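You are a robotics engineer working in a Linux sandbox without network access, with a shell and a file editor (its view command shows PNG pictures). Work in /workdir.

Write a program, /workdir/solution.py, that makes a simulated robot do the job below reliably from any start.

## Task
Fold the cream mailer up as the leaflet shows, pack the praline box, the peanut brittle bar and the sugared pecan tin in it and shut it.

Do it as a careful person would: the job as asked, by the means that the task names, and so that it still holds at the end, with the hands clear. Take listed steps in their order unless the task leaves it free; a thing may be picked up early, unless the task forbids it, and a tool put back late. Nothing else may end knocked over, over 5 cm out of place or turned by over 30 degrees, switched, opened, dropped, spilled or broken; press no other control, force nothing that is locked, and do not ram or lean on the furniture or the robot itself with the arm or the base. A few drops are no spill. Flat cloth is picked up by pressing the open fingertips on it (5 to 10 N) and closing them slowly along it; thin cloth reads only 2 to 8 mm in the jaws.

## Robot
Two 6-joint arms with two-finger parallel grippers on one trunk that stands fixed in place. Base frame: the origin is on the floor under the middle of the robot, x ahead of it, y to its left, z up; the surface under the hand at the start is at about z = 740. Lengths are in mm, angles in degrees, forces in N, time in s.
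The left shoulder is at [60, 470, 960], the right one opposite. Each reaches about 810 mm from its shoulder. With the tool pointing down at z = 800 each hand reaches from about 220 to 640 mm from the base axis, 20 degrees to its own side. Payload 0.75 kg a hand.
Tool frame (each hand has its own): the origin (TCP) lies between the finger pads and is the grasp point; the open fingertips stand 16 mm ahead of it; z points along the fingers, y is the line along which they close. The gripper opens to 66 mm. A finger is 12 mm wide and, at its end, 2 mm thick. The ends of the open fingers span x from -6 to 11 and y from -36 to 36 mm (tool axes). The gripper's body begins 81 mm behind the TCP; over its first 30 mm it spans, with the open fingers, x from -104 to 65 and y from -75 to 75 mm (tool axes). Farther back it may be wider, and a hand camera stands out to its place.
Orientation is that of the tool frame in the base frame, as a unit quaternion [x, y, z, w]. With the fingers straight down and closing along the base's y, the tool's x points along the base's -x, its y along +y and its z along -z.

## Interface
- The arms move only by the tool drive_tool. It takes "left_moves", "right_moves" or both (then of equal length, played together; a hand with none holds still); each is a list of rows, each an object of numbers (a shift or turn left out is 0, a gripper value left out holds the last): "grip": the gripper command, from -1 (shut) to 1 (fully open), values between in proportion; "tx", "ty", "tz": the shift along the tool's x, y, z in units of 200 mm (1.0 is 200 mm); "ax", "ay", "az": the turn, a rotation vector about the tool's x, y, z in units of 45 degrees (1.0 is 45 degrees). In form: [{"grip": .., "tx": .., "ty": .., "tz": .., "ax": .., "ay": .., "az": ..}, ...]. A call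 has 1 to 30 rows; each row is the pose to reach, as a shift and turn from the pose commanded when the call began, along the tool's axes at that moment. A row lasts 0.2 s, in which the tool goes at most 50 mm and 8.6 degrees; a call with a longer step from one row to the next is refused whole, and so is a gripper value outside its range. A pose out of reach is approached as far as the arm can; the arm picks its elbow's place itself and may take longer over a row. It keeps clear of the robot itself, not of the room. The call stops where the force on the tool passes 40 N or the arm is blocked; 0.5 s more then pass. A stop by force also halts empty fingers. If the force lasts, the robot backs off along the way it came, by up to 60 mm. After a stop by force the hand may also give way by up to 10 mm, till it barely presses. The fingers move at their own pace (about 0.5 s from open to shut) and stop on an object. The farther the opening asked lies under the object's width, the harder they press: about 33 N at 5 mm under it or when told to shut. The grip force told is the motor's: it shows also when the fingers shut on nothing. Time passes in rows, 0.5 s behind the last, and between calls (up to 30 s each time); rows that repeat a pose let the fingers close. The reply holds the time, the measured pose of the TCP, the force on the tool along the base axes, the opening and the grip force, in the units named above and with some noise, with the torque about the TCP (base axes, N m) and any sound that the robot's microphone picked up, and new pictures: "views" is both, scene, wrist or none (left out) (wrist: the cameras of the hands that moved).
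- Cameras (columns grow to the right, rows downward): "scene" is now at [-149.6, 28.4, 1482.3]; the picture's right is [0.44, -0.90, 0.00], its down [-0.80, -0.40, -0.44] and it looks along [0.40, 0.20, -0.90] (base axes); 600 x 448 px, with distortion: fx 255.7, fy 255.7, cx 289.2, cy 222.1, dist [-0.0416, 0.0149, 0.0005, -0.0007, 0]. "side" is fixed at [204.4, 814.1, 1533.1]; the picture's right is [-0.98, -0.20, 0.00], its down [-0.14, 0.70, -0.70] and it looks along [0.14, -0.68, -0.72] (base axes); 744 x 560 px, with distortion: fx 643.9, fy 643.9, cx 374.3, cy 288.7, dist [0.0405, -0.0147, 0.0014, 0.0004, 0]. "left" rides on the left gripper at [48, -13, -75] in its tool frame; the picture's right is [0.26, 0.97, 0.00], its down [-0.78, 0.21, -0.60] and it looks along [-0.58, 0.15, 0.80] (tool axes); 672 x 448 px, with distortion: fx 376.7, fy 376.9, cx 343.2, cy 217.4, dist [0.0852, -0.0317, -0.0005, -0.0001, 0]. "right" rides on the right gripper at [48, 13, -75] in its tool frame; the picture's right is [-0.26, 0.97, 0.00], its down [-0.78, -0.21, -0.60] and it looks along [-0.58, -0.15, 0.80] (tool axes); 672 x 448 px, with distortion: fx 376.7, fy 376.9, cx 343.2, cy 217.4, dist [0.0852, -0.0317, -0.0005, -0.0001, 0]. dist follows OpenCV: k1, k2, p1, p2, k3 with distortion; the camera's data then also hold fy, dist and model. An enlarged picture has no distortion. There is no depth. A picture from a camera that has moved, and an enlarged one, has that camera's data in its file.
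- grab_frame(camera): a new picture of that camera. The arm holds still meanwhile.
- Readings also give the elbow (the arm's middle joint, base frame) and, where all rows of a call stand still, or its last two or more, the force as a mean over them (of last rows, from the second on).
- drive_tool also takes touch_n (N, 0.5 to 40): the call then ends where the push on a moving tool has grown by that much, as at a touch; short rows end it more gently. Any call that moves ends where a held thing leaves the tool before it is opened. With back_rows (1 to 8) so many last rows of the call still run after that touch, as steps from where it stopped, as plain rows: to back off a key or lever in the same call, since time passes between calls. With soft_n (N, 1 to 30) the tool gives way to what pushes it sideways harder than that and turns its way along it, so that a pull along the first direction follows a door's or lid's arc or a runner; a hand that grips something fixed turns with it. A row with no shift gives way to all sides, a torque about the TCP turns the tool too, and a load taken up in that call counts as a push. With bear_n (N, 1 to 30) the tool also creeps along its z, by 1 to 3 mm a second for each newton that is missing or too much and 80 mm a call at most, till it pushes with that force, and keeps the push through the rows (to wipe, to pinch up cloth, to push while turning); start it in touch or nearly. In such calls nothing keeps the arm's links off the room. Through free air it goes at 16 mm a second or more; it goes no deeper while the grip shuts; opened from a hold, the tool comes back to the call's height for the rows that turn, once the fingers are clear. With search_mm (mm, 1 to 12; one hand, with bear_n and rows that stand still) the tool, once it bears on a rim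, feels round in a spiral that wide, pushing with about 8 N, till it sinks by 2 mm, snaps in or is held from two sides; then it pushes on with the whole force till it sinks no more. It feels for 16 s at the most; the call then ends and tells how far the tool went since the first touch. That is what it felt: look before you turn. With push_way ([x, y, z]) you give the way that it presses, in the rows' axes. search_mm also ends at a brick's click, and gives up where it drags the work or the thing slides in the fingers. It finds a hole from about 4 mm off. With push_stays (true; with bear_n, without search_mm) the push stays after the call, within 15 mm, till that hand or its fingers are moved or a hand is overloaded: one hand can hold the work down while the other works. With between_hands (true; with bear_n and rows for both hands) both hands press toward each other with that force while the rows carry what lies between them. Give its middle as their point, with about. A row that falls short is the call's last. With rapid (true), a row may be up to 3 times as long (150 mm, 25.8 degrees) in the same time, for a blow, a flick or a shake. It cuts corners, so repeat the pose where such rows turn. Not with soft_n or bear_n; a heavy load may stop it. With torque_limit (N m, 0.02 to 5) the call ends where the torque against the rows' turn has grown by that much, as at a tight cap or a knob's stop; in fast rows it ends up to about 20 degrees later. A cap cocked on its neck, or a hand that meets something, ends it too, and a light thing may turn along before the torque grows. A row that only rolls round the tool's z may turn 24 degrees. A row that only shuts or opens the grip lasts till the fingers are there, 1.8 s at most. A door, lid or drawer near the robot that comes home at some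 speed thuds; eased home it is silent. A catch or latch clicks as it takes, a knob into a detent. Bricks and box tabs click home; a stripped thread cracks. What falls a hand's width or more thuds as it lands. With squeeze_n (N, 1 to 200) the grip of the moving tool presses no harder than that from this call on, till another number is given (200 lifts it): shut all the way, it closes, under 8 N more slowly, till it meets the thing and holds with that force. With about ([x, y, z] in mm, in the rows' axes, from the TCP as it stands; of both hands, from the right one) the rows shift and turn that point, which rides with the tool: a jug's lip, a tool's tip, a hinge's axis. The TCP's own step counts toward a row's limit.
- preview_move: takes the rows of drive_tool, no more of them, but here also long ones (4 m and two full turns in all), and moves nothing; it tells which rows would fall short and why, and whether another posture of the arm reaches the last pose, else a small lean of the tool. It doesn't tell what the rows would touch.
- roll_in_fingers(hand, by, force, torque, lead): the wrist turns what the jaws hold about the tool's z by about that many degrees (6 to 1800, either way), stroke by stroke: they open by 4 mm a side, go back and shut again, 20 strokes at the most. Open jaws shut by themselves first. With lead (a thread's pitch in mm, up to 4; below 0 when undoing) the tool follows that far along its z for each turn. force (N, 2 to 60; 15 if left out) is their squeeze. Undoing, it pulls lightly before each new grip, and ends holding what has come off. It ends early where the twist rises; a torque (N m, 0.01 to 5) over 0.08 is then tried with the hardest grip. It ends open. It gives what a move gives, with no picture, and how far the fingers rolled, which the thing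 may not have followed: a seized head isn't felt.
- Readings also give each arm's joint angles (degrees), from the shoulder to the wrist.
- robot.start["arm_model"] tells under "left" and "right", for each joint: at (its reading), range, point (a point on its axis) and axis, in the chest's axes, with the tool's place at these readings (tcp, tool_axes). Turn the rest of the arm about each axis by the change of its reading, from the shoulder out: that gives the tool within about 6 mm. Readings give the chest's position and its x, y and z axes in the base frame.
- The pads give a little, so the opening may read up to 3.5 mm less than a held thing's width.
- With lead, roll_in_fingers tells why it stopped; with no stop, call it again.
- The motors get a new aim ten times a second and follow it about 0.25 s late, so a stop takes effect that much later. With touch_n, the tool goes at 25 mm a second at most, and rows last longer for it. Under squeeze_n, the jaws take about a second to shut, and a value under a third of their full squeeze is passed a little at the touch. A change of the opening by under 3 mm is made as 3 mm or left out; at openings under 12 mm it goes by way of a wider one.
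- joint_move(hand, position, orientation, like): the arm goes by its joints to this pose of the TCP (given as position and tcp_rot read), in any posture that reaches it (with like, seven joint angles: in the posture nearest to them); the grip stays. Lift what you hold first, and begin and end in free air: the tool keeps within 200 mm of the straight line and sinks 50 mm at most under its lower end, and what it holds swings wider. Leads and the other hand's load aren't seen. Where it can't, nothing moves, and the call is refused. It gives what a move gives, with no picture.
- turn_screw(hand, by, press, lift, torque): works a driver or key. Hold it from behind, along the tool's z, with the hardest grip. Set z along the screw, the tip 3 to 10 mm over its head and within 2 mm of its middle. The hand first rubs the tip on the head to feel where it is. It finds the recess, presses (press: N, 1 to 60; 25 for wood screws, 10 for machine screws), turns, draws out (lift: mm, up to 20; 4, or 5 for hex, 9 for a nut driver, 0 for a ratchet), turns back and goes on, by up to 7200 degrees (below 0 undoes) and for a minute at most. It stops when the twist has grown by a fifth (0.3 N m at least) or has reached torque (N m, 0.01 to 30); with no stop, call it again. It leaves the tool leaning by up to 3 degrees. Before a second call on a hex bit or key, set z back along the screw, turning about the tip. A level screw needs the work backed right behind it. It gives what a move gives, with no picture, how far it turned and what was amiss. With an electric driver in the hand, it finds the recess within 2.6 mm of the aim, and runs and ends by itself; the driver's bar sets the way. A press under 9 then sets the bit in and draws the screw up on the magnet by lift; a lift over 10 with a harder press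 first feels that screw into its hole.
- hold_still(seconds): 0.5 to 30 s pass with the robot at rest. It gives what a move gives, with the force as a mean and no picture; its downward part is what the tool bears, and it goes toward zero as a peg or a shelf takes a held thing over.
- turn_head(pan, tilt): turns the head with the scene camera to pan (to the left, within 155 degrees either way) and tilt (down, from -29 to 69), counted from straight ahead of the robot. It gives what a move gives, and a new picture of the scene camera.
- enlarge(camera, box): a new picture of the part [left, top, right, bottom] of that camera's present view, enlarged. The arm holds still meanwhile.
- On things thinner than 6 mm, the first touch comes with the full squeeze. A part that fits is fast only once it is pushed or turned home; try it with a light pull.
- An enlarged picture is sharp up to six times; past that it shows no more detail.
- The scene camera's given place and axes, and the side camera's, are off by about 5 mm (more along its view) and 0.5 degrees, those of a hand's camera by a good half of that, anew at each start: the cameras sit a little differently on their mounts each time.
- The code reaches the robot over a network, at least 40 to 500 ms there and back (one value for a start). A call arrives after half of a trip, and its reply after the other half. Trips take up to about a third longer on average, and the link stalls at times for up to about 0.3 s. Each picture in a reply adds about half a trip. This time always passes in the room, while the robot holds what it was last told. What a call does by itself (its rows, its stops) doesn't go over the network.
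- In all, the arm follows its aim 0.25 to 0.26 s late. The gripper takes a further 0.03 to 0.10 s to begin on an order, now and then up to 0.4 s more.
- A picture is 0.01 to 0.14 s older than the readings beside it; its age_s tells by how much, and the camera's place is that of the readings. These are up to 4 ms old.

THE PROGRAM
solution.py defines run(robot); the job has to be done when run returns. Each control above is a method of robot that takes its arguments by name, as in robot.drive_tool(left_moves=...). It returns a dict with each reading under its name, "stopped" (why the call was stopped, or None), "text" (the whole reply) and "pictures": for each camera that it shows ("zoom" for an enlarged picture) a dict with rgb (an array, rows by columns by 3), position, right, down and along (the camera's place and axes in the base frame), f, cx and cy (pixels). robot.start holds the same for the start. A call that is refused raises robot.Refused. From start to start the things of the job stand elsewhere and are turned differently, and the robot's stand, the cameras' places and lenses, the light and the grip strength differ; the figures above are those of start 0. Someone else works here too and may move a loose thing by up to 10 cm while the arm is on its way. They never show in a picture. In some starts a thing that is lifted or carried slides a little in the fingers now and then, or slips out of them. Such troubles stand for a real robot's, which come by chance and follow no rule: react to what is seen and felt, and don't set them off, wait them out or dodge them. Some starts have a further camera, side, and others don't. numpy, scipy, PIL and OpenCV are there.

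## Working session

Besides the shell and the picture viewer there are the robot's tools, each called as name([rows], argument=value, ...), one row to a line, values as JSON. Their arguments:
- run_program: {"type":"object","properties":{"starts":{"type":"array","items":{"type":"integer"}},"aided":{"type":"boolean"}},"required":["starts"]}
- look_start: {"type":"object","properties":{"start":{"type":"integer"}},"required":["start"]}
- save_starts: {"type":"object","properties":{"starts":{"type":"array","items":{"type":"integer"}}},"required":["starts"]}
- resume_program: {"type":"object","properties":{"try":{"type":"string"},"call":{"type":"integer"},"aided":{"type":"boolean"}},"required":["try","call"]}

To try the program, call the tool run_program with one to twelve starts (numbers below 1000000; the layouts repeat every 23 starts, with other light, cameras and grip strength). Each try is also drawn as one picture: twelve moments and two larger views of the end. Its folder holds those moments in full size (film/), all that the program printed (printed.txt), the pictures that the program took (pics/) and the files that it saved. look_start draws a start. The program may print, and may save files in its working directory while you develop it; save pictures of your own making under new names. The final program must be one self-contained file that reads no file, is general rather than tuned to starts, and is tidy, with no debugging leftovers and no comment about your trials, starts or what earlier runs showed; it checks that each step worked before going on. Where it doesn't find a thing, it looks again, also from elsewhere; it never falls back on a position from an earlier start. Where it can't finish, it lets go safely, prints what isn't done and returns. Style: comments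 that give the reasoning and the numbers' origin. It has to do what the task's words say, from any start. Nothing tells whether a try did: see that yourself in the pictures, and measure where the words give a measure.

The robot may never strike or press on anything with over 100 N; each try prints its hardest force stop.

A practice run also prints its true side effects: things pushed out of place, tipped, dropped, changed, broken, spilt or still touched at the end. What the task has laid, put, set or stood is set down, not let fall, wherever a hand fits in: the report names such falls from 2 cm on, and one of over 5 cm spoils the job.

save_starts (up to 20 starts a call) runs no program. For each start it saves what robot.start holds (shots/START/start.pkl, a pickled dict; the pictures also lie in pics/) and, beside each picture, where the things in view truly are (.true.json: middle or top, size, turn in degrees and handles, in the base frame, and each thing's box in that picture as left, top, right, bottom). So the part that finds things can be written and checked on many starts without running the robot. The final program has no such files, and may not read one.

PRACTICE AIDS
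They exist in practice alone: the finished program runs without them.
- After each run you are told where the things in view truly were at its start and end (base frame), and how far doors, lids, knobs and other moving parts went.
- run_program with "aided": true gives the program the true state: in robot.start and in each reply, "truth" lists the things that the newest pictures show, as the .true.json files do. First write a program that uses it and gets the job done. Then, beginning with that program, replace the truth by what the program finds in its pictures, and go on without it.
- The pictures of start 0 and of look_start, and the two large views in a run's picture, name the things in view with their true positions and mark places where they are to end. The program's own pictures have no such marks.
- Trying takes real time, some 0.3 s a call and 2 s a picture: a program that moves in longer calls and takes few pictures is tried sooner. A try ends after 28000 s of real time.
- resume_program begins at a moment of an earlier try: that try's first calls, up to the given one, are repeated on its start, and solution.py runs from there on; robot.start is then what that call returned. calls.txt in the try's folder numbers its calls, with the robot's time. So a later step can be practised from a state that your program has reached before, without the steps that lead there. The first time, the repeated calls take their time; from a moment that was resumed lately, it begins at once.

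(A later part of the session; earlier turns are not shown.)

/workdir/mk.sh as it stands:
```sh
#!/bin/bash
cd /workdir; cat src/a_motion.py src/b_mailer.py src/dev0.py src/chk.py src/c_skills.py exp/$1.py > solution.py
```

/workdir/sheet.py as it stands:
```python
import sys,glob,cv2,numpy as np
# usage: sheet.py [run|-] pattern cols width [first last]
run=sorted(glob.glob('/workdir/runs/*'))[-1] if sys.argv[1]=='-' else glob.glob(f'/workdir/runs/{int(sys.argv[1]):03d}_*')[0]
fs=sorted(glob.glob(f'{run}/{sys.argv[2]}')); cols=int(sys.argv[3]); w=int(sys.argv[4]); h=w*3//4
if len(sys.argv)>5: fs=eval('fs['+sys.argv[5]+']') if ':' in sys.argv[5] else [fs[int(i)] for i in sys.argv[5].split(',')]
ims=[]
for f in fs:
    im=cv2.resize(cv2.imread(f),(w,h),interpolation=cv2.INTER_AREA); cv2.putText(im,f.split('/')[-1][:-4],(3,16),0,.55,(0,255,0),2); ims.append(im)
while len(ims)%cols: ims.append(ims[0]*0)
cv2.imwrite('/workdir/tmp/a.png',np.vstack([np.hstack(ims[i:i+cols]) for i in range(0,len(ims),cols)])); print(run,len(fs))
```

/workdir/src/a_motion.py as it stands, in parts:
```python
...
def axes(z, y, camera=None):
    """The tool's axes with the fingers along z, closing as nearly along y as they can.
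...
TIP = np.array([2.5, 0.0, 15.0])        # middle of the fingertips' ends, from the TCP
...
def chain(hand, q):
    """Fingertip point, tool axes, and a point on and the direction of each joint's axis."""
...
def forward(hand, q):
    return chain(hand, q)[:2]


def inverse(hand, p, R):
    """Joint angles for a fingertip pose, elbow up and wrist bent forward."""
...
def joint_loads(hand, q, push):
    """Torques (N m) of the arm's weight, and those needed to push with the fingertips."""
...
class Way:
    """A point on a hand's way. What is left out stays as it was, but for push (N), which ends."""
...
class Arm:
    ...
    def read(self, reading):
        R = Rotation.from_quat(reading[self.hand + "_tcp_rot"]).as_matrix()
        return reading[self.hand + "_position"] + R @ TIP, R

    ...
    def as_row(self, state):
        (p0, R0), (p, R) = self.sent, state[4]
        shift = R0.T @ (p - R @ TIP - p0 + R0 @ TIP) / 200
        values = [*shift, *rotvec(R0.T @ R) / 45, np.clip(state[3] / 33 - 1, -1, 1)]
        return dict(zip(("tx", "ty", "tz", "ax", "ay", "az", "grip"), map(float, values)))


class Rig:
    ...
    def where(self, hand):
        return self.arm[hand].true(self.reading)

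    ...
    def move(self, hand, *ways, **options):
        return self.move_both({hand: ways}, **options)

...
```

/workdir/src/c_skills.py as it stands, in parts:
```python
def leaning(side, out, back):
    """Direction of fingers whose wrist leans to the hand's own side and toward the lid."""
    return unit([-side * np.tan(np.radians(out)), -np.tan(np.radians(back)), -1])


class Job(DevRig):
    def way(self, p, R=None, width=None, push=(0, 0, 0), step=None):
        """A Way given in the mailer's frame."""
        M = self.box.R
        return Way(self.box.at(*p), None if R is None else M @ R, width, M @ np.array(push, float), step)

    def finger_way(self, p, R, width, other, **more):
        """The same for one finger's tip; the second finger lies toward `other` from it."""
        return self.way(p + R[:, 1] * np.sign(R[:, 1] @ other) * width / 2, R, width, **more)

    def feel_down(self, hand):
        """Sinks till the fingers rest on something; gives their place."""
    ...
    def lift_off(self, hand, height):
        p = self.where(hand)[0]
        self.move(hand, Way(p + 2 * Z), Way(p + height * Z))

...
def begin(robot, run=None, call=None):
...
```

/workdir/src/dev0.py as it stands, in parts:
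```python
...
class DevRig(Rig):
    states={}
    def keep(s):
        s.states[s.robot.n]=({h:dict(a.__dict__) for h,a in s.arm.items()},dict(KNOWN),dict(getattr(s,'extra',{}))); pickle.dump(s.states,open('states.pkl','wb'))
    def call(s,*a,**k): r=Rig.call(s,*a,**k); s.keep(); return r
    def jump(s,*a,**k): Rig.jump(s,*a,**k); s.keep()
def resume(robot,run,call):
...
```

run_program(starts=[4], aided=true)

```text
start 4: the program crashed; ended at 37 s after 37 calls; force stops 0; side effects: gift box is still touched; gift box back is still touched; picture: runs/021_start4/film.png
truly, at the start (base frame, mm): cream mailer middle [353.0, -24.0, 741.0], turned -94.0 degrees; praline box middle [559.0, 249.0, 748.0], turned 8.0 degrees; cream mailer inside top [357.0, -25.0, 743.0], turned -94.0 degrees; peanut brittle bar middle [391.0, -324.0, 748.0], turned 33.0 degrees; sugared pecan tin middle [629.0, -235.0, 748.0], turned 49.0 degrees; cream mailer right outer wall middle [345.0, -149.0, 741.0], turned to -0.0 degrees (shut 90.0, open 0.0); cream mailer right wall top middle [343.0, -184.0, 741.0], turned to -0.0 degrees (shut 90.0, open 0.0); cream mailer right front ear middle [273.0, -128.0, 741.0], turned to -0.0 degrees (shut 90.0, open 0.0); cream mailer right inner wall middle [341.0, -218.0, 741.0], turned to -0.0 degrees (shut 90.0, open 0.0); cream mailer right back ear middle [420.0, -138.0, 741.0], turned to 0.0 degrees (shut 90.0, open 0.0); cream mailer left front ear middle [287.0, 89.0, 741.0], turned to -0.0 degrees (shut 90.0, open 0.0); cream mailer front wall middle [278.0, -20.0, 741.0], turned to -0.0 degrees (shut 90.0, open 0.0); cream mailer left outer wall middle [361.0, 100.0, 741.0], turned to -0.0 degrees (shut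 90.0, open 0.0); cream mailer left wall top middle [363.0, 135.0, 741.0], turned to -0.0 degrees (shut 90.0, open 0.0); cream mailer back wall middle [429.0, -29.0, 741.0], turned to -0.0 degrees (shut 90.0, open 0.0); cream mailer left inner wall middle [366.0, 169.0, 741.0], turned to -0.0 degrees (shut 90.0, open 0.0)
truly, at the end (base frame, mm): cream mailer middle [397.0, -2.0, 741.0], turned -92.0 degrees; praline box middle [559.0, 249.0, 748.0], turned 8.0 degrees; cream mailer inside top [401.0, -2.0, 743.0], turned -92.0 degrees; peanut brittle bar middle [391.0, -324.0, 748.0], turned 33.0 degrees; sugared pecan tin middle [629.0, -235.0, 748.0], turned 49.0 degrees; cream mailer back wall middle [472.0, -4.0, 741.0], turned to -0.0 degrees (shut 90.0, open 0.0); cream mailer front wall middle [322.0, 0.0, 742.0], turned to 0.1 degrees (shut 90.0, open 0.0); cream mailer right back ear middle [468.0, -113.0, 742.0], turned to 0.0 degrees (shut 90.0, open 0.0); cream mailer lid middle [546.0, -6.0, 741.0], turned to 0.0 degrees (shut 90.0, open 0.0); cream mailer left front ear middle [326.0, 109.0, 742.0], turned to 0.0 degrees (shut 90.0, open 0.0); cream mailer right lid wing middle [542.0, -111.0, 742.0], turned to 0.0 degrees (shut 90.0, open 0.0); cream mailer right outer wall middle [393.0, -127.0, 742.0], turned to 0.0 degrees (shut 90.0, open 0.0); cream mailer left outer wall middle [400.0, 123.0, 742.0], turned to 0.0 degrees (shut 90.0, open 0.0); cream mailer left back ear middle [474.0, 105.0, 742.0], turned to 0.0 degrees (shut 90.0, open 0.0); cream mailer left wall top middle [401.0, 158.0, 742.0], turned to -0.0 degrees (shut 90.0, open 0.0); cream mailer right wall top middle [392.0, -162.0, 742.0], turned to 0.0 degrees (shut 90.0, open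 0.0)
truly, parts that move: cream mailer right outer wall turns from 90 (shut) to 0 (open) degrees: -0 at the start, -0 to -0 on the way, 0 at the end; cream mailer right wall top turns from 90 (shut) to 0 (open) degrees: -0 at the start, -0 to -0 on the way, 0 at the end; cream mailer right front ear turns from 90 (shut) to 0 (open) degrees: -0 at the start, -0 to -0 on the way, 0 at the end; cream mailer right inner wall turns from 90 (shut) to 0 (open) degrees: -0 at the start, -0 to -0 on the way, -0 at the end; cream mailer right back ear turns from 90 (shut) to 0 (open) degrees: 0 at the start, 0 to 0 on the way, 0 at the end; cream mailer left front ear turns from 90 (shut) to 0 (open) degrees: -0 at the start, -0 to -0 on the way, 0 at the end; cream mailer front wall turns from 90 (shut) to 0 (open) degrees: -0 at the start, -0 to 3.2 on the way, 0.1 at the end; cream mailer left outer wall turns from 90 (shut) to 0 (open) degrees: -0 at the start, -0 to -0 on the way, 0 at the end
  #3  t5 [353.1 -24.1] -93.7  
  #14 dragged t15 [396.2  -3.1] -91.5  
  #23 hold t28 [396.7  -2. ] -91.6  
z -1.591885546772005
  #27  l [-24.9 -74.5   4.7] err [ 0.1 -0.9  0.1] F [-8. -9.  2.] w 65.9
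  #30  l [-24.8 -74.4   8.3] err [ 0.2 -1.1 -2.8] F [-0. -4. -5.] w 65.9
  #30 6 t33 [396.7  -2.1] -91.6  f=3
  #33  l [-28.7 -61.4  22.4] err [-3.7  9.8  0.6] F [-1. -1. -4.] w 65.9
  #33 16 t35 [396.8  -2.3] -91.6  
  #36  l [-28.2 -52.1  44.7] err [-3.2  7.   0. ] F [-1.  0. -2.] w 65.9
  #36 40 t37 [396.8  -2.3] -91.6  
Traceback (most recent call last):
  File "solution.py", line 550, in run
    g.fold_front('left')
    ~~~~~~~~~~~~^^^^^^^^
  File "solution.py", line 514, in fold_front
    self.expect(self.box.angles['front'] > 20, 'scoop')
    ~~~~~~~~~~~^^^^^^^^^^^^^^^^^^^^^^^^^^^^^^^^^^^^^^^^
  File "solution.py", line 525, in expect
    raise Trouble(what)
<run_path>.Trouble: scoop
```

```bash
cd /workdir; python3 sheet.py - 'pics/*zoom.png' 3 400
```

```text
/workdir/runs/021_start4 4
```

View /workdir/tmp/a.png

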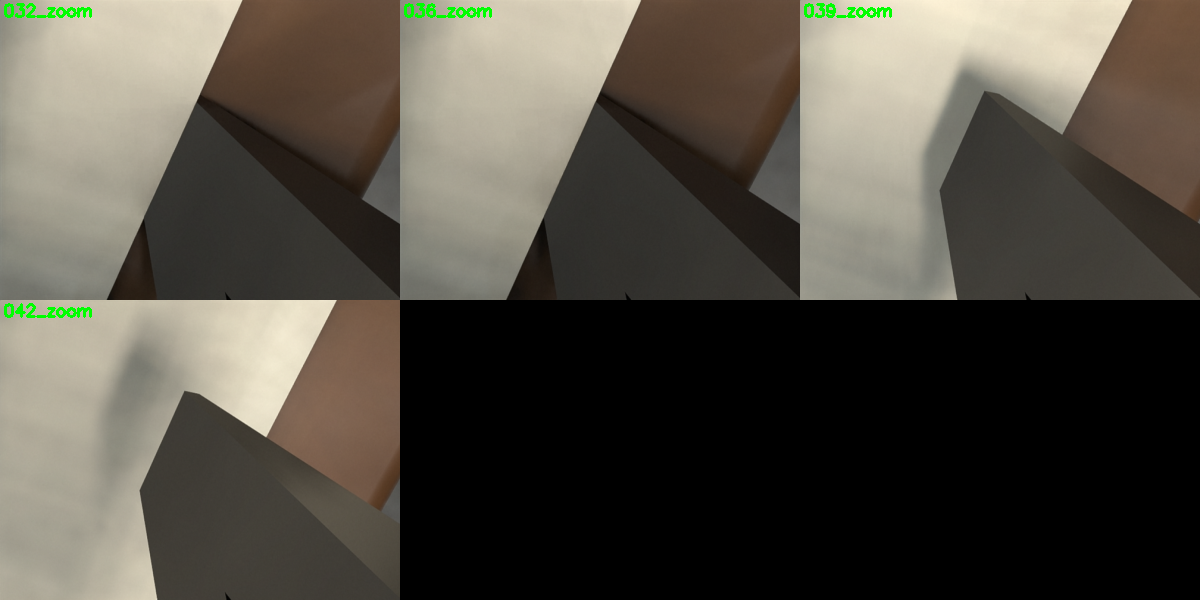

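```bash
cd /workdir; cat > exp/e13.py <<'E'
def run(robot):
    g=begin(robot,21,23); h='left'; R=axes(leaning(-1,0,-8),Y,X); M=g.box.R
    g.move(h,g.finger_way(np.array([-170,-85,50]),R,66,Y),g.finger_way(np.array([-170,-85,8]),R,66,Y))
    p=g.feel_down(h)
    def st(F):
        g.move(h,Way(p,push=M@np.array(F,float)),Way(push=M@np.array(F,float)),Way(push=M@np.array(F,float))); print(F,(g.where(h)[0]-p)@M,np.array(g.reading[h+'_contact_force'])@M)
    for F in ([0,0,-5],[0,0,-10],[0,0,-20],[0,0,-30],[0,5,-30],[0,10,-30],[0,15,-30],[0,20,-30],[0,0,-30],[5,0,-30],[10,0,-30],[15,0,-30],[0,0,-20],[0,10,-20],[0,15,-20],[0,20,-20],[0,25,-20],[0,30,-20]): st(F)
    g.lift_off(h,20)
E
./mk.sh e13
```

```text
(no output)
```

resume_program(try="021_start4", call=23, aided=true)

```text
start 4: the program ran to its end; ended at 60 s after 42 calls; force stops 0; side effects: gift box is still touched; gift box back is still touched; picture: runs/022_start4/film.png
truly, at the start (base frame, mm): cream mailer middle [353.0, -24.0, 741.0], turned -94.0 degrees; praline box middle [559.0, 249.0, 748.0], turned 8.0 degrees; cream mailer inside top [357.0, -25.0, 743.0], turned -94.0 degrees; peanut brittle bar middle [391.0, -324.0, 748.0], turned 33.0 degrees; sugared pecan tin middle [629.0, -235.0, 748.0], turned 49.0 degrees; cream mailer right outer wall middle [345.0, -149.0, 741.0], turned to -0.0 degrees (shut 90.0, open 0.0); cream mailer right wall top middle [343.0, -184.0, 741.0], turned to -0.0 degrees (shut 90.0, open 0.0); cream mailer right front ear middle [273.0, -128.0, 741.0], turned to -0.0 degrees (shut 90.0, open 0.0); cream mailer right inner wall middle [341.0, -218.0, 741.0], turned to -0.0 degrees (shut 90.0, open 0.0); cream mailer right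 back ear middle [420.0, -138.0, 741.0], turned to 0.0 degrees (shut 90.0, open 0.0); cream mailer left front ear middle [287.0, 89.0, 741.0], turned to -0.0 degrees (shut 90.0, open 0.0); cream mailer front wall middle [278.0, -20.0, 741.0], turned to -0.0 degrees (shut 90.0, open 0.0); cream mailer left outer wall middle [361.0, 100.0, 741.0], turned to -0.0 degrees (shut 90.0, open 0.0); cream mailer left wall top middle [363.0, 135.0, 741.0], turned to -0.0 degrees (shut 90.0, open 0.0); cream mailer back wall middle [429.0, -29.0, 741.0], turned to -0.0 degrees (shut 90.0, open 0.0); cream mailer left inner wall middle [366.0, 169.0, 741.0], turned to -0.0 degrees (shut 90.0, open 0.0)
truly, at the end (base frame, mm): cream mailer middle [397.0, -2.0, 741.0], turned -92.0 degrees; praline box middle [559.0, 249.0, 748.0], turned 8.0 degrees; cream mailer inside top [401.0, -2.0, 743.0], turned -92.0 degrees; peanut brittle bar middle [391.0, -324.0, 748.0], turned 33.0 degrees; sugared pecan tin middle [629.0, -235.0, 748.0], turned 49.0 degrees; cream mailer back wall middle [472.0, -4.0, 741.0], turned to -0.0 degrees (shut 90.0, open 0.0); cream mailer left inner wall middle [402.0, 191.0, 742.0], turned to -0.0 degrees (shut 90.0, open 0.0); cream mailer left wall top middle [401.0, 157.0, 742.0], turned to -0.0 degrees (shut 90.0, open 0.0); cream mailer left outer wall middle [400.0, 123.0, 742.0], turned to 0.0 degrees (shut 90.0, open 0.0); cream mailer right back ear middle [467.0, -113.0, 742.0], turned to 0.0 degrees (shut 90.0, open 0.0); cream mailer lid middle [546.0, -7.0, 741.0], turned to 0.0 degrees (shut 90.0, open 0.0); cream mailer left front ear middle [326.0, 109.0, 742.0], turned to 0.0 degrees (shut 90.0, open 0.0); cream mailer right lid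 wing middle [542.0, -111.0, 742.0], turned to 0.0 degrees (shut 90.0, open 0.0); cream mailer right outer wall middle [393.0, -127.0, 742.0], turned to 0.0 degrees (shut 90.0, open 0.0); cream mailer left back ear middle [474.0, 104.0, 742.0], turned to 0.0 degrees (shut 90.0, open 0.0); cream mailer front wall middle [322.0, 0.0, 742.0], turned to 0.0 degrees (shut 90.0, open 0.0)
truly, parts that move: cream mailer right outer wall turns from 90 (shut) to 0 (open) degrees: -0 at the start, -0 to -0 on the way, 0 at the end; cream mailer right wall top turns from 90 (shut) to 0 (open) degrees: -0 at the start, -0 to -0 on the way, 0 at the end; cream mailer right front ear turns from 90 (shut) to 0 (open) degrees: -0 at the start, -0 to -0 on the way, 0 at the end; cream mailer right inner wall turns from 90 (shut) to 0 (open) degrees: -0 at the start, -0 to -0 on the way, -0 at the end; cream mailer right back ear turns from 90 (shut) to 0 (open) degrees: 0 at the start, 0 to 0 on the way, 0 at the end; cream mailer left front ear turns from 90 (shut) to 0 (open) degrees: -0 at the start, -0 to -0 on the way, 0 at the end; cream mailer front wall turns from 90 (shut) to 0 (open) degrees: -0 at the start, -0 to -0 on the way, 0 at the end; cream mailer left outer wall turns from 90 (shut) to 0 (open) degrees: -0 at the start, -0 to -0 on the way, 0 at the end
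[0, 0, -5] [-0.7 -0.7 -0.1] [ 5.4  4.2 -1.6]
[0, 0, -10] [-0.8 -0.8 -0.1] [ 0.3  0.3 10.3]
[0, 0, -20] [-1.  -0.7 -0.1] [ 1.1  0.2 17.6]
[0, 0, -30] [-1.  -1.  -0.2] [ 2.8  3.1 21.8]
[0, 5, -30] [-0.8 -0.5 -0.1] [-2.  -5.7 17.3]
[0, 10, -30] [-0.5 -0.6 -0.1] [ 0.7 -5.4 10.5]
[0, 15, -30] [-0.2 -0.4  0.1] [-1.4 -9.2 10. ]
[0, 20, -30] [ 0.1 -0.1  0.1] [ -1.7 -10.8  11.5]
[0, 0, -30] [-0.6  0.1 -0.1] [ 0.5  3.  25.1]
[5, 0, -30] [-0.8  0.3 -0.2] [-5.9 -0.6 15.9]
[10, 0, -30] [-0.7  0.3 -0.3] [-6.1  0.8 13.5]
[15, 0, -30] [-0.5  0.3 -0.3] [-11.   -1.9   9.6]
[0, 0, -20] [-0.2 -0.  -0. ] [5.5 3.8 6.6]
[0, 10, -20] [-3.8  3.8  0.5] [-3.1 -2.4  0.8]
[0, 15, -20] [-4.1 10.7  1.5] [-1.8 -1.9  0.4]
[0, 20, -20] [-4.6 13.2  2. ] [-1.7 -2.9  0.1]
[0, 25, -20] [-4.8 17.5  3.3] [-3.1 -2.1 -0.5]
[0, 30, -20] [-5.  22.7  5.5] [-2.7 -2.8 -0.4]
```

```bash
cd /workdir; python3 - <<'E'
s=open('src/dev0.py').read()
s=s.replace("    def keep(s):\n","    rd={}\n    def keep(s):\n        s.rd[s.robot.n]={k:v for k,v in s.reading.items() if k not in ('pictures','arm_model')}; pickle.dump(s.rd,open('readings.pkl','wb'))\n")
open('src/dev0.py','w').write(s)
E
cat > exp/e13.py <<'E'
def run(robot):
    g=begin(robot,21,23); h='left'; M=g.box.R; rng=np.random.default_rng(0); a=g.arm[h]
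    for at,R in (([-170,-85,0],axes(leaning(-1,0,-8),Y,X)),([-200,150,0],axes(leaning(-1,30,-8),X,-Y))):
        at=np.array(at)
        g.move(h,g.way(at+[0,0,70],R,0),g.way(at+[0,0,8],R,0))
        p=g.feel_down(h); g.move(h,Way(p,push=-25*Z)); base=a.sent; q0=inverse(h,*base)
        for k in range(14):
            new=forward(h,q0+rng.uniform(-1,1,6)*[.4,.25,.25,.8,.8,1.5]); st=(a.q,a.lead,a.push,a.width,new); row=a.as_row(st); a.sent=new
            g.call('drive_tool',left_moves=[row]*4)
        g.lift_off(h,70)
E
./mk.sh e13
```

```text
(no output)
```

resume_program(try="021_start4", call=23, aided=true)

```text
start 4: the program ran to its end; ended at 86 s after 44 calls; force stops 0; side effects: gift box is still touched; gift box back is still touched; picture: runs/023_start4/film.png
truly, at the start (base frame, mm): cream mailer middle [353.0, -24.0, 741.0], turned -94.0 degrees; praline box middle [559.0, 249.0, 748.0], turned 8.0 degrees; cream mailer inside top [357.0, -25.0, 743.0], turned -94.0 degrees; peanut brittle bar middle [391.0, -324.0, 748.0], turned 33.0 degrees; sugared pecan tin middle [629.0, -235.0, 748.0], turned 49.0 degrees; cream mailer right outer wall middle [345.0, -149.0, 741.0], turned to -0.0 degrees (shut 90.0, open 0.0); cream mailer right wall top middle [343.0, -184.0, 741.0], turned to -0.0 degrees (shut 90.0, open 0.0); cream mailer right front ear middle [273.0, -128.0, 741.0], turned to -0.0 degrees (shut 90.0, open 0.0); cream mailer right inner wall middle [341.0, -218.0, 741.0], turned to -0.0 degrees (shut 90.0, open 0.0); cream mailer right back ear middle [420.0, -138.0, 741.0], turned to 0.0 degrees (shut 90.0, open 0.0); cream mailer left front ear middle [287.0, 89.0, 741.0], turned to -0.0 degrees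 (shut 90.0, open 0.0); cream mailer front wall middle [278.0, -20.0, 741.0], turned to -0.0 degrees (shut 90.0, open 0.0); cream mailer left outer wall middle [361.0, 100.0, 741.0], turned to -0.0 degrees (shut 90.0, open 0.0); cream mailer left wall top middle [363.0, 135.0, 741.0], turned to -0.0 degrees (shut 90.0, open 0.0); cream mailer back wall middle [429.0, -29.0, 741.0], turned to -0.0 degrees (shut 90.0, open 0.0); cream mailer left inner wall middle [366.0, 169.0, 741.0], turned to -0.0 degrees (shut 90.0, open 0.0)
truly, at the end (base frame, mm): cream mailer middle [397.0, -3.0, 741.0], turned -92.0 degrees; praline box middle [559.0, 248.0, 748.0], turned 8.0 degrees; cream mailer inside top [401.0, -3.0, 743.0], turned -92.0 degrees; peanut brittle bar middle [391.0, -324.0, 748.0], turned 33.0 degrees; sugared pecan tin middle [629.0, -235.0, 748.0], turned 49.0 degrees; cream mailer back wall middle [472.0, -5.0, 741.0], turned to -0.0 degrees (shut 90.0, open 0.0); cream mailer right back ear middle [467.0, -113.0, 742.0], turned to 0.0 degrees (shut 90.0, open 0.0); cream mailer lid middle [546.0, -7.0, 741.0], turned to 0.0 degrees (shut 90.0, open 0.0); cream mailer right lid wing middle [542.0, -111.0, 742.0], turned to 0.0 degrees (shut 90.0, open 0.0); cream mailer right outer wall middle [393.0, -128.0, 742.0], turned to 0.0 degrees (shut 90.0, open 0.0); cream mailer left back ear middle [473.0, 104.0, 742.0], turned to 0.0 degrees (shut 90.0, open 0.0); cream mailer left lid wing middle [548.0, 98.0, 742.0], turned to 0.0 degrees (shut 90.0, open 0.0); cream mailer front wall middle [321.0, 0.0, 742.0], turned to 0.0 degrees (shut 90.0, open 0.0); cream mailer right wall top middle [392.0, -162.0, 742.0], turned to -0.0 degrees (shut 90.0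, open 0.0); cream mailer tuck flap middle [616.0, -9.0, 742.0], turned to -0.0 degrees (shut 90.0, open 0.0); cream mailer right front ear middle [320.0, -109.0, 742.0], turned to 0.0 degrees (shut 90.0, open 0.0)
truly, parts that move: cream mailer right outer wall turns from 90 (shut) to 0 (open) degrees: -0 at the start, -0 to -0 on the way, 0 at the end; cream mailer right wall top turns from 90 (shut) to 0 (open) degrees: -0 at the start, -0 to -0 on the way, -0 at the end; cream mailer right front ear turns from 90 (shut) to 0 (open) degrees: -0 at the start, -0 to -0 on the way, 0 at the end; cream mailer right inner wall turns from 90 (shut) to 0 (open) degrees: -0 at the start, -0 to -0 on the way, -0 at the end; cream mailer right back ear turns from 90 (shut) to 0 (open) degrees: 0 at the start, 0 to 0 on the way, 0 at the end; cream mailer left front ear turns from 90 (shut) to 0 (open) degrees: -0 at the start, -0 to -0 on the way, 0 at the end; cream mailer front wall turns from 90 (shut) to 0 (open) degrees: -0 at the start, -0 to -0 on the way, 0 at the end; cream mailer left outer wall turns from 90 (shut) to 0 (open) degrees: -0 at the start, -0 to -0 on the way, 0 at the end
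```

```bash
cd /workdir; cat > exp/give.py <<'E'
import pickle,glob,sys
exec(open('src/a_motion.py').read()); np.set_printoptions(precision=2,suppress=True,linewidth=200)
run=sorted(glob.glob('runs/*'))[-1]; S=pickle.load(open(run+'/states.pkl','rb')); Rd=pickle.load(open(run+'/readings.pkl','rb')); h='left'
rows=[]
for n in sorted(S):
    r=Rd[n]; a=S[n][0][h]; R=Rotation.from_quat(r[h+'_tcp_rot']).as_matrix(); tcp=np.array(r[h+'_position']); q=inverse(h,tcp+R@TIP,R); c=inverse(h,*a['sent'])
    p,_,pts,ws=chain(h,q); tau=-((np.cross(tcp-pts,r[h+'_contact_force'])/1000+r[h+'_torque'])*ws).sum(1); w=joint_loads(h,q,np.zeros(3))[0]
    rows.append(np.r_[n,c-q,tau,w,q])
rows=np.array(rows); np.save('tmp/give.npy',rows)
for r in rows[::2]: print(int(r[0]),r[1:7],r[7:13],r[13:19])
for j in range(6):
    A=np.c_[rows[:,7+j],rows[:,13+j]]; x=np.linalg.lstsq(A,rows[:,1+j],rcond=None)[0]; print(j,np.round(x,3),np.std(A@x-rows[:,1+j]).round(3))
E
python3 exp/give.py
```

```text
25 [-0.32 -0.24 -0.07  0.3  -0.09 -0.28] [0.23 0.74 0.52 0.17 0.02 0.04] [ 0.    6.36  2.32  0.08 -0.07  0.02]
29 [-0.16  1.16  0.88  0.02  0.27 -0.08] [-0.44  7.82  4.59  0.08  0.78 -0.1 ] [ 0.    6.4   2.25  0.08 -0.07  0.01]
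31 [ 0.16  1.27  0.97 -0.09  0.67  0.4 ] [ 0.01  7.58  5.4   0.28  1.18 -0.09] [ 0.    6.41  2.26  0.08 -0.07  0.01]
33 [-0.51  1.09  0.66  0.01  0.46  0.1 ] [-1.14  8.    4.25  0.01  0.58  0.02] [ 0.    6.4   2.25  0.08 -0.07  0.02]
35 [ 0.06  1.09  0.74  0.09  0.21 -0.25] [ 0.53  7.76  4.06  0.29  0.3  -0.14] [ 0.    6.4   2.26  0.08 -0.07  0.01]
37 [ 0.04  1.11  0.79  0.23 -0.09  0.68] [0.08 8.56 4.41 0.51 0.27 0.14] [ 0.    6.4   2.25  0.08 -0.07  0.01]
39 [-0.27  1.02  0.79  0.46 -0.07 -0.47] [-0.02  7.2   3.71  0.14  0.4  -0.11] [ 0.    6.4   2.25  0.08 -0.07  0.01]
41 [-0.53  1.4   0.74 -0.11  0.53  0.26] [-0.6   8.7   5.06  0.26  0.7   0.09] [ 0.    6.4   2.25  0.08 -0.07  0.02]
43 [ 0.07  1.16  0.94  0.53  0.37 -0.26] [ 0.68  8.52  5.02  0.39  0.68 -0.14] [ 0.    6.4   2.25  0.08 -0.07  0.02]
47 [-0.15 -0.65 -0.81  0.64 -0.18 -0.87] [-1.28 -0.48 -2.07  0.11 -1.44 -0.04] [ 0.    8.89  3.32 -0.15  0.11  0.05]
51 [-0.28  1.5   1.26 -1.55 -0.01 -0.3 ] [-0.19 11.45  6.68 -1.82  0.41 -0.13] [ 0.    8.93  3.31 -0.15  0.11  0.05]
53 [ 0.15  1.71  0.92 -1.49  0.78  0.15] [-0.31 10.2   5.91 -1.64  0.42 -0.08] [ 0.    8.92  3.3  -0.15  0.1   0.05]
55 [-0.06  1.69  1.15 -1.6   0.01 -0.21] [-0.47 11.72  6.31 -1.84  0.02 -0.1 ] [ 0.    8.93  3.31 -0.15  0.11  0.05]
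57 [-0.2   1.5   1.59 -1.98  0.55 -0.62] [-0.63 11.76  7.65 -2.26  0.97 -0.25] [ 0.    8.93  3.31 -0.15  0.11  0.05]
59 [-0.1   1.35  1.19 -1.56  0.18  0.2 ] [-0.86 11.19  6.73 -1.91  0.51 -0.08] [ 0.    8.93  3.31 -0.15  0.11  0.05]
61 [-0.05  1.49  1.28 -1.13  0.73 -0.82] [ 0.26 11.07  7.2  -1.89  1.09 -0.22] [ 0.    8.93  3.31 -0.15  0.11  0.05]
63 [-0.75  1.47  0.98 -1.33 -0.13 -0.39] [-1.26 10.2   4.24 -1.63 -0.9  -0.21] [ 0.    8.93  3.31 -0.15  0.11  0.05]
65 [-0.43  1.77  1.42 -1.53 -0.17  0.34] [ 0.32 13.42  8.26 -1.91  0.82 -0.01] [ 0.    8.93  3.31 -0.15  0.11  0.05]
0 [0.38 0.  ] 0.197
1 [ 0.24 -0.13] 0.25
2 [ 0.25 -0.13] 0.13
3 [ 0.91 -1.17] 0.234
4 [ 0.42 -0.22] 0.281
5 [ 2.31 -0.08] 0.337
```

```bash
cd /workdir; ls; wc -l src/*.py
```

```text
dry.py
exp
mk.sh
pics
runs
sheet.py
shots
solution.py
src
start0
tmp
  259 src/a_motion.py
   79 src/b_mailer.py
   99 src/c_skills.py
   29 src/chk.py
   82 src/dev0.py
   63 src/old_core.py
  611 total
```

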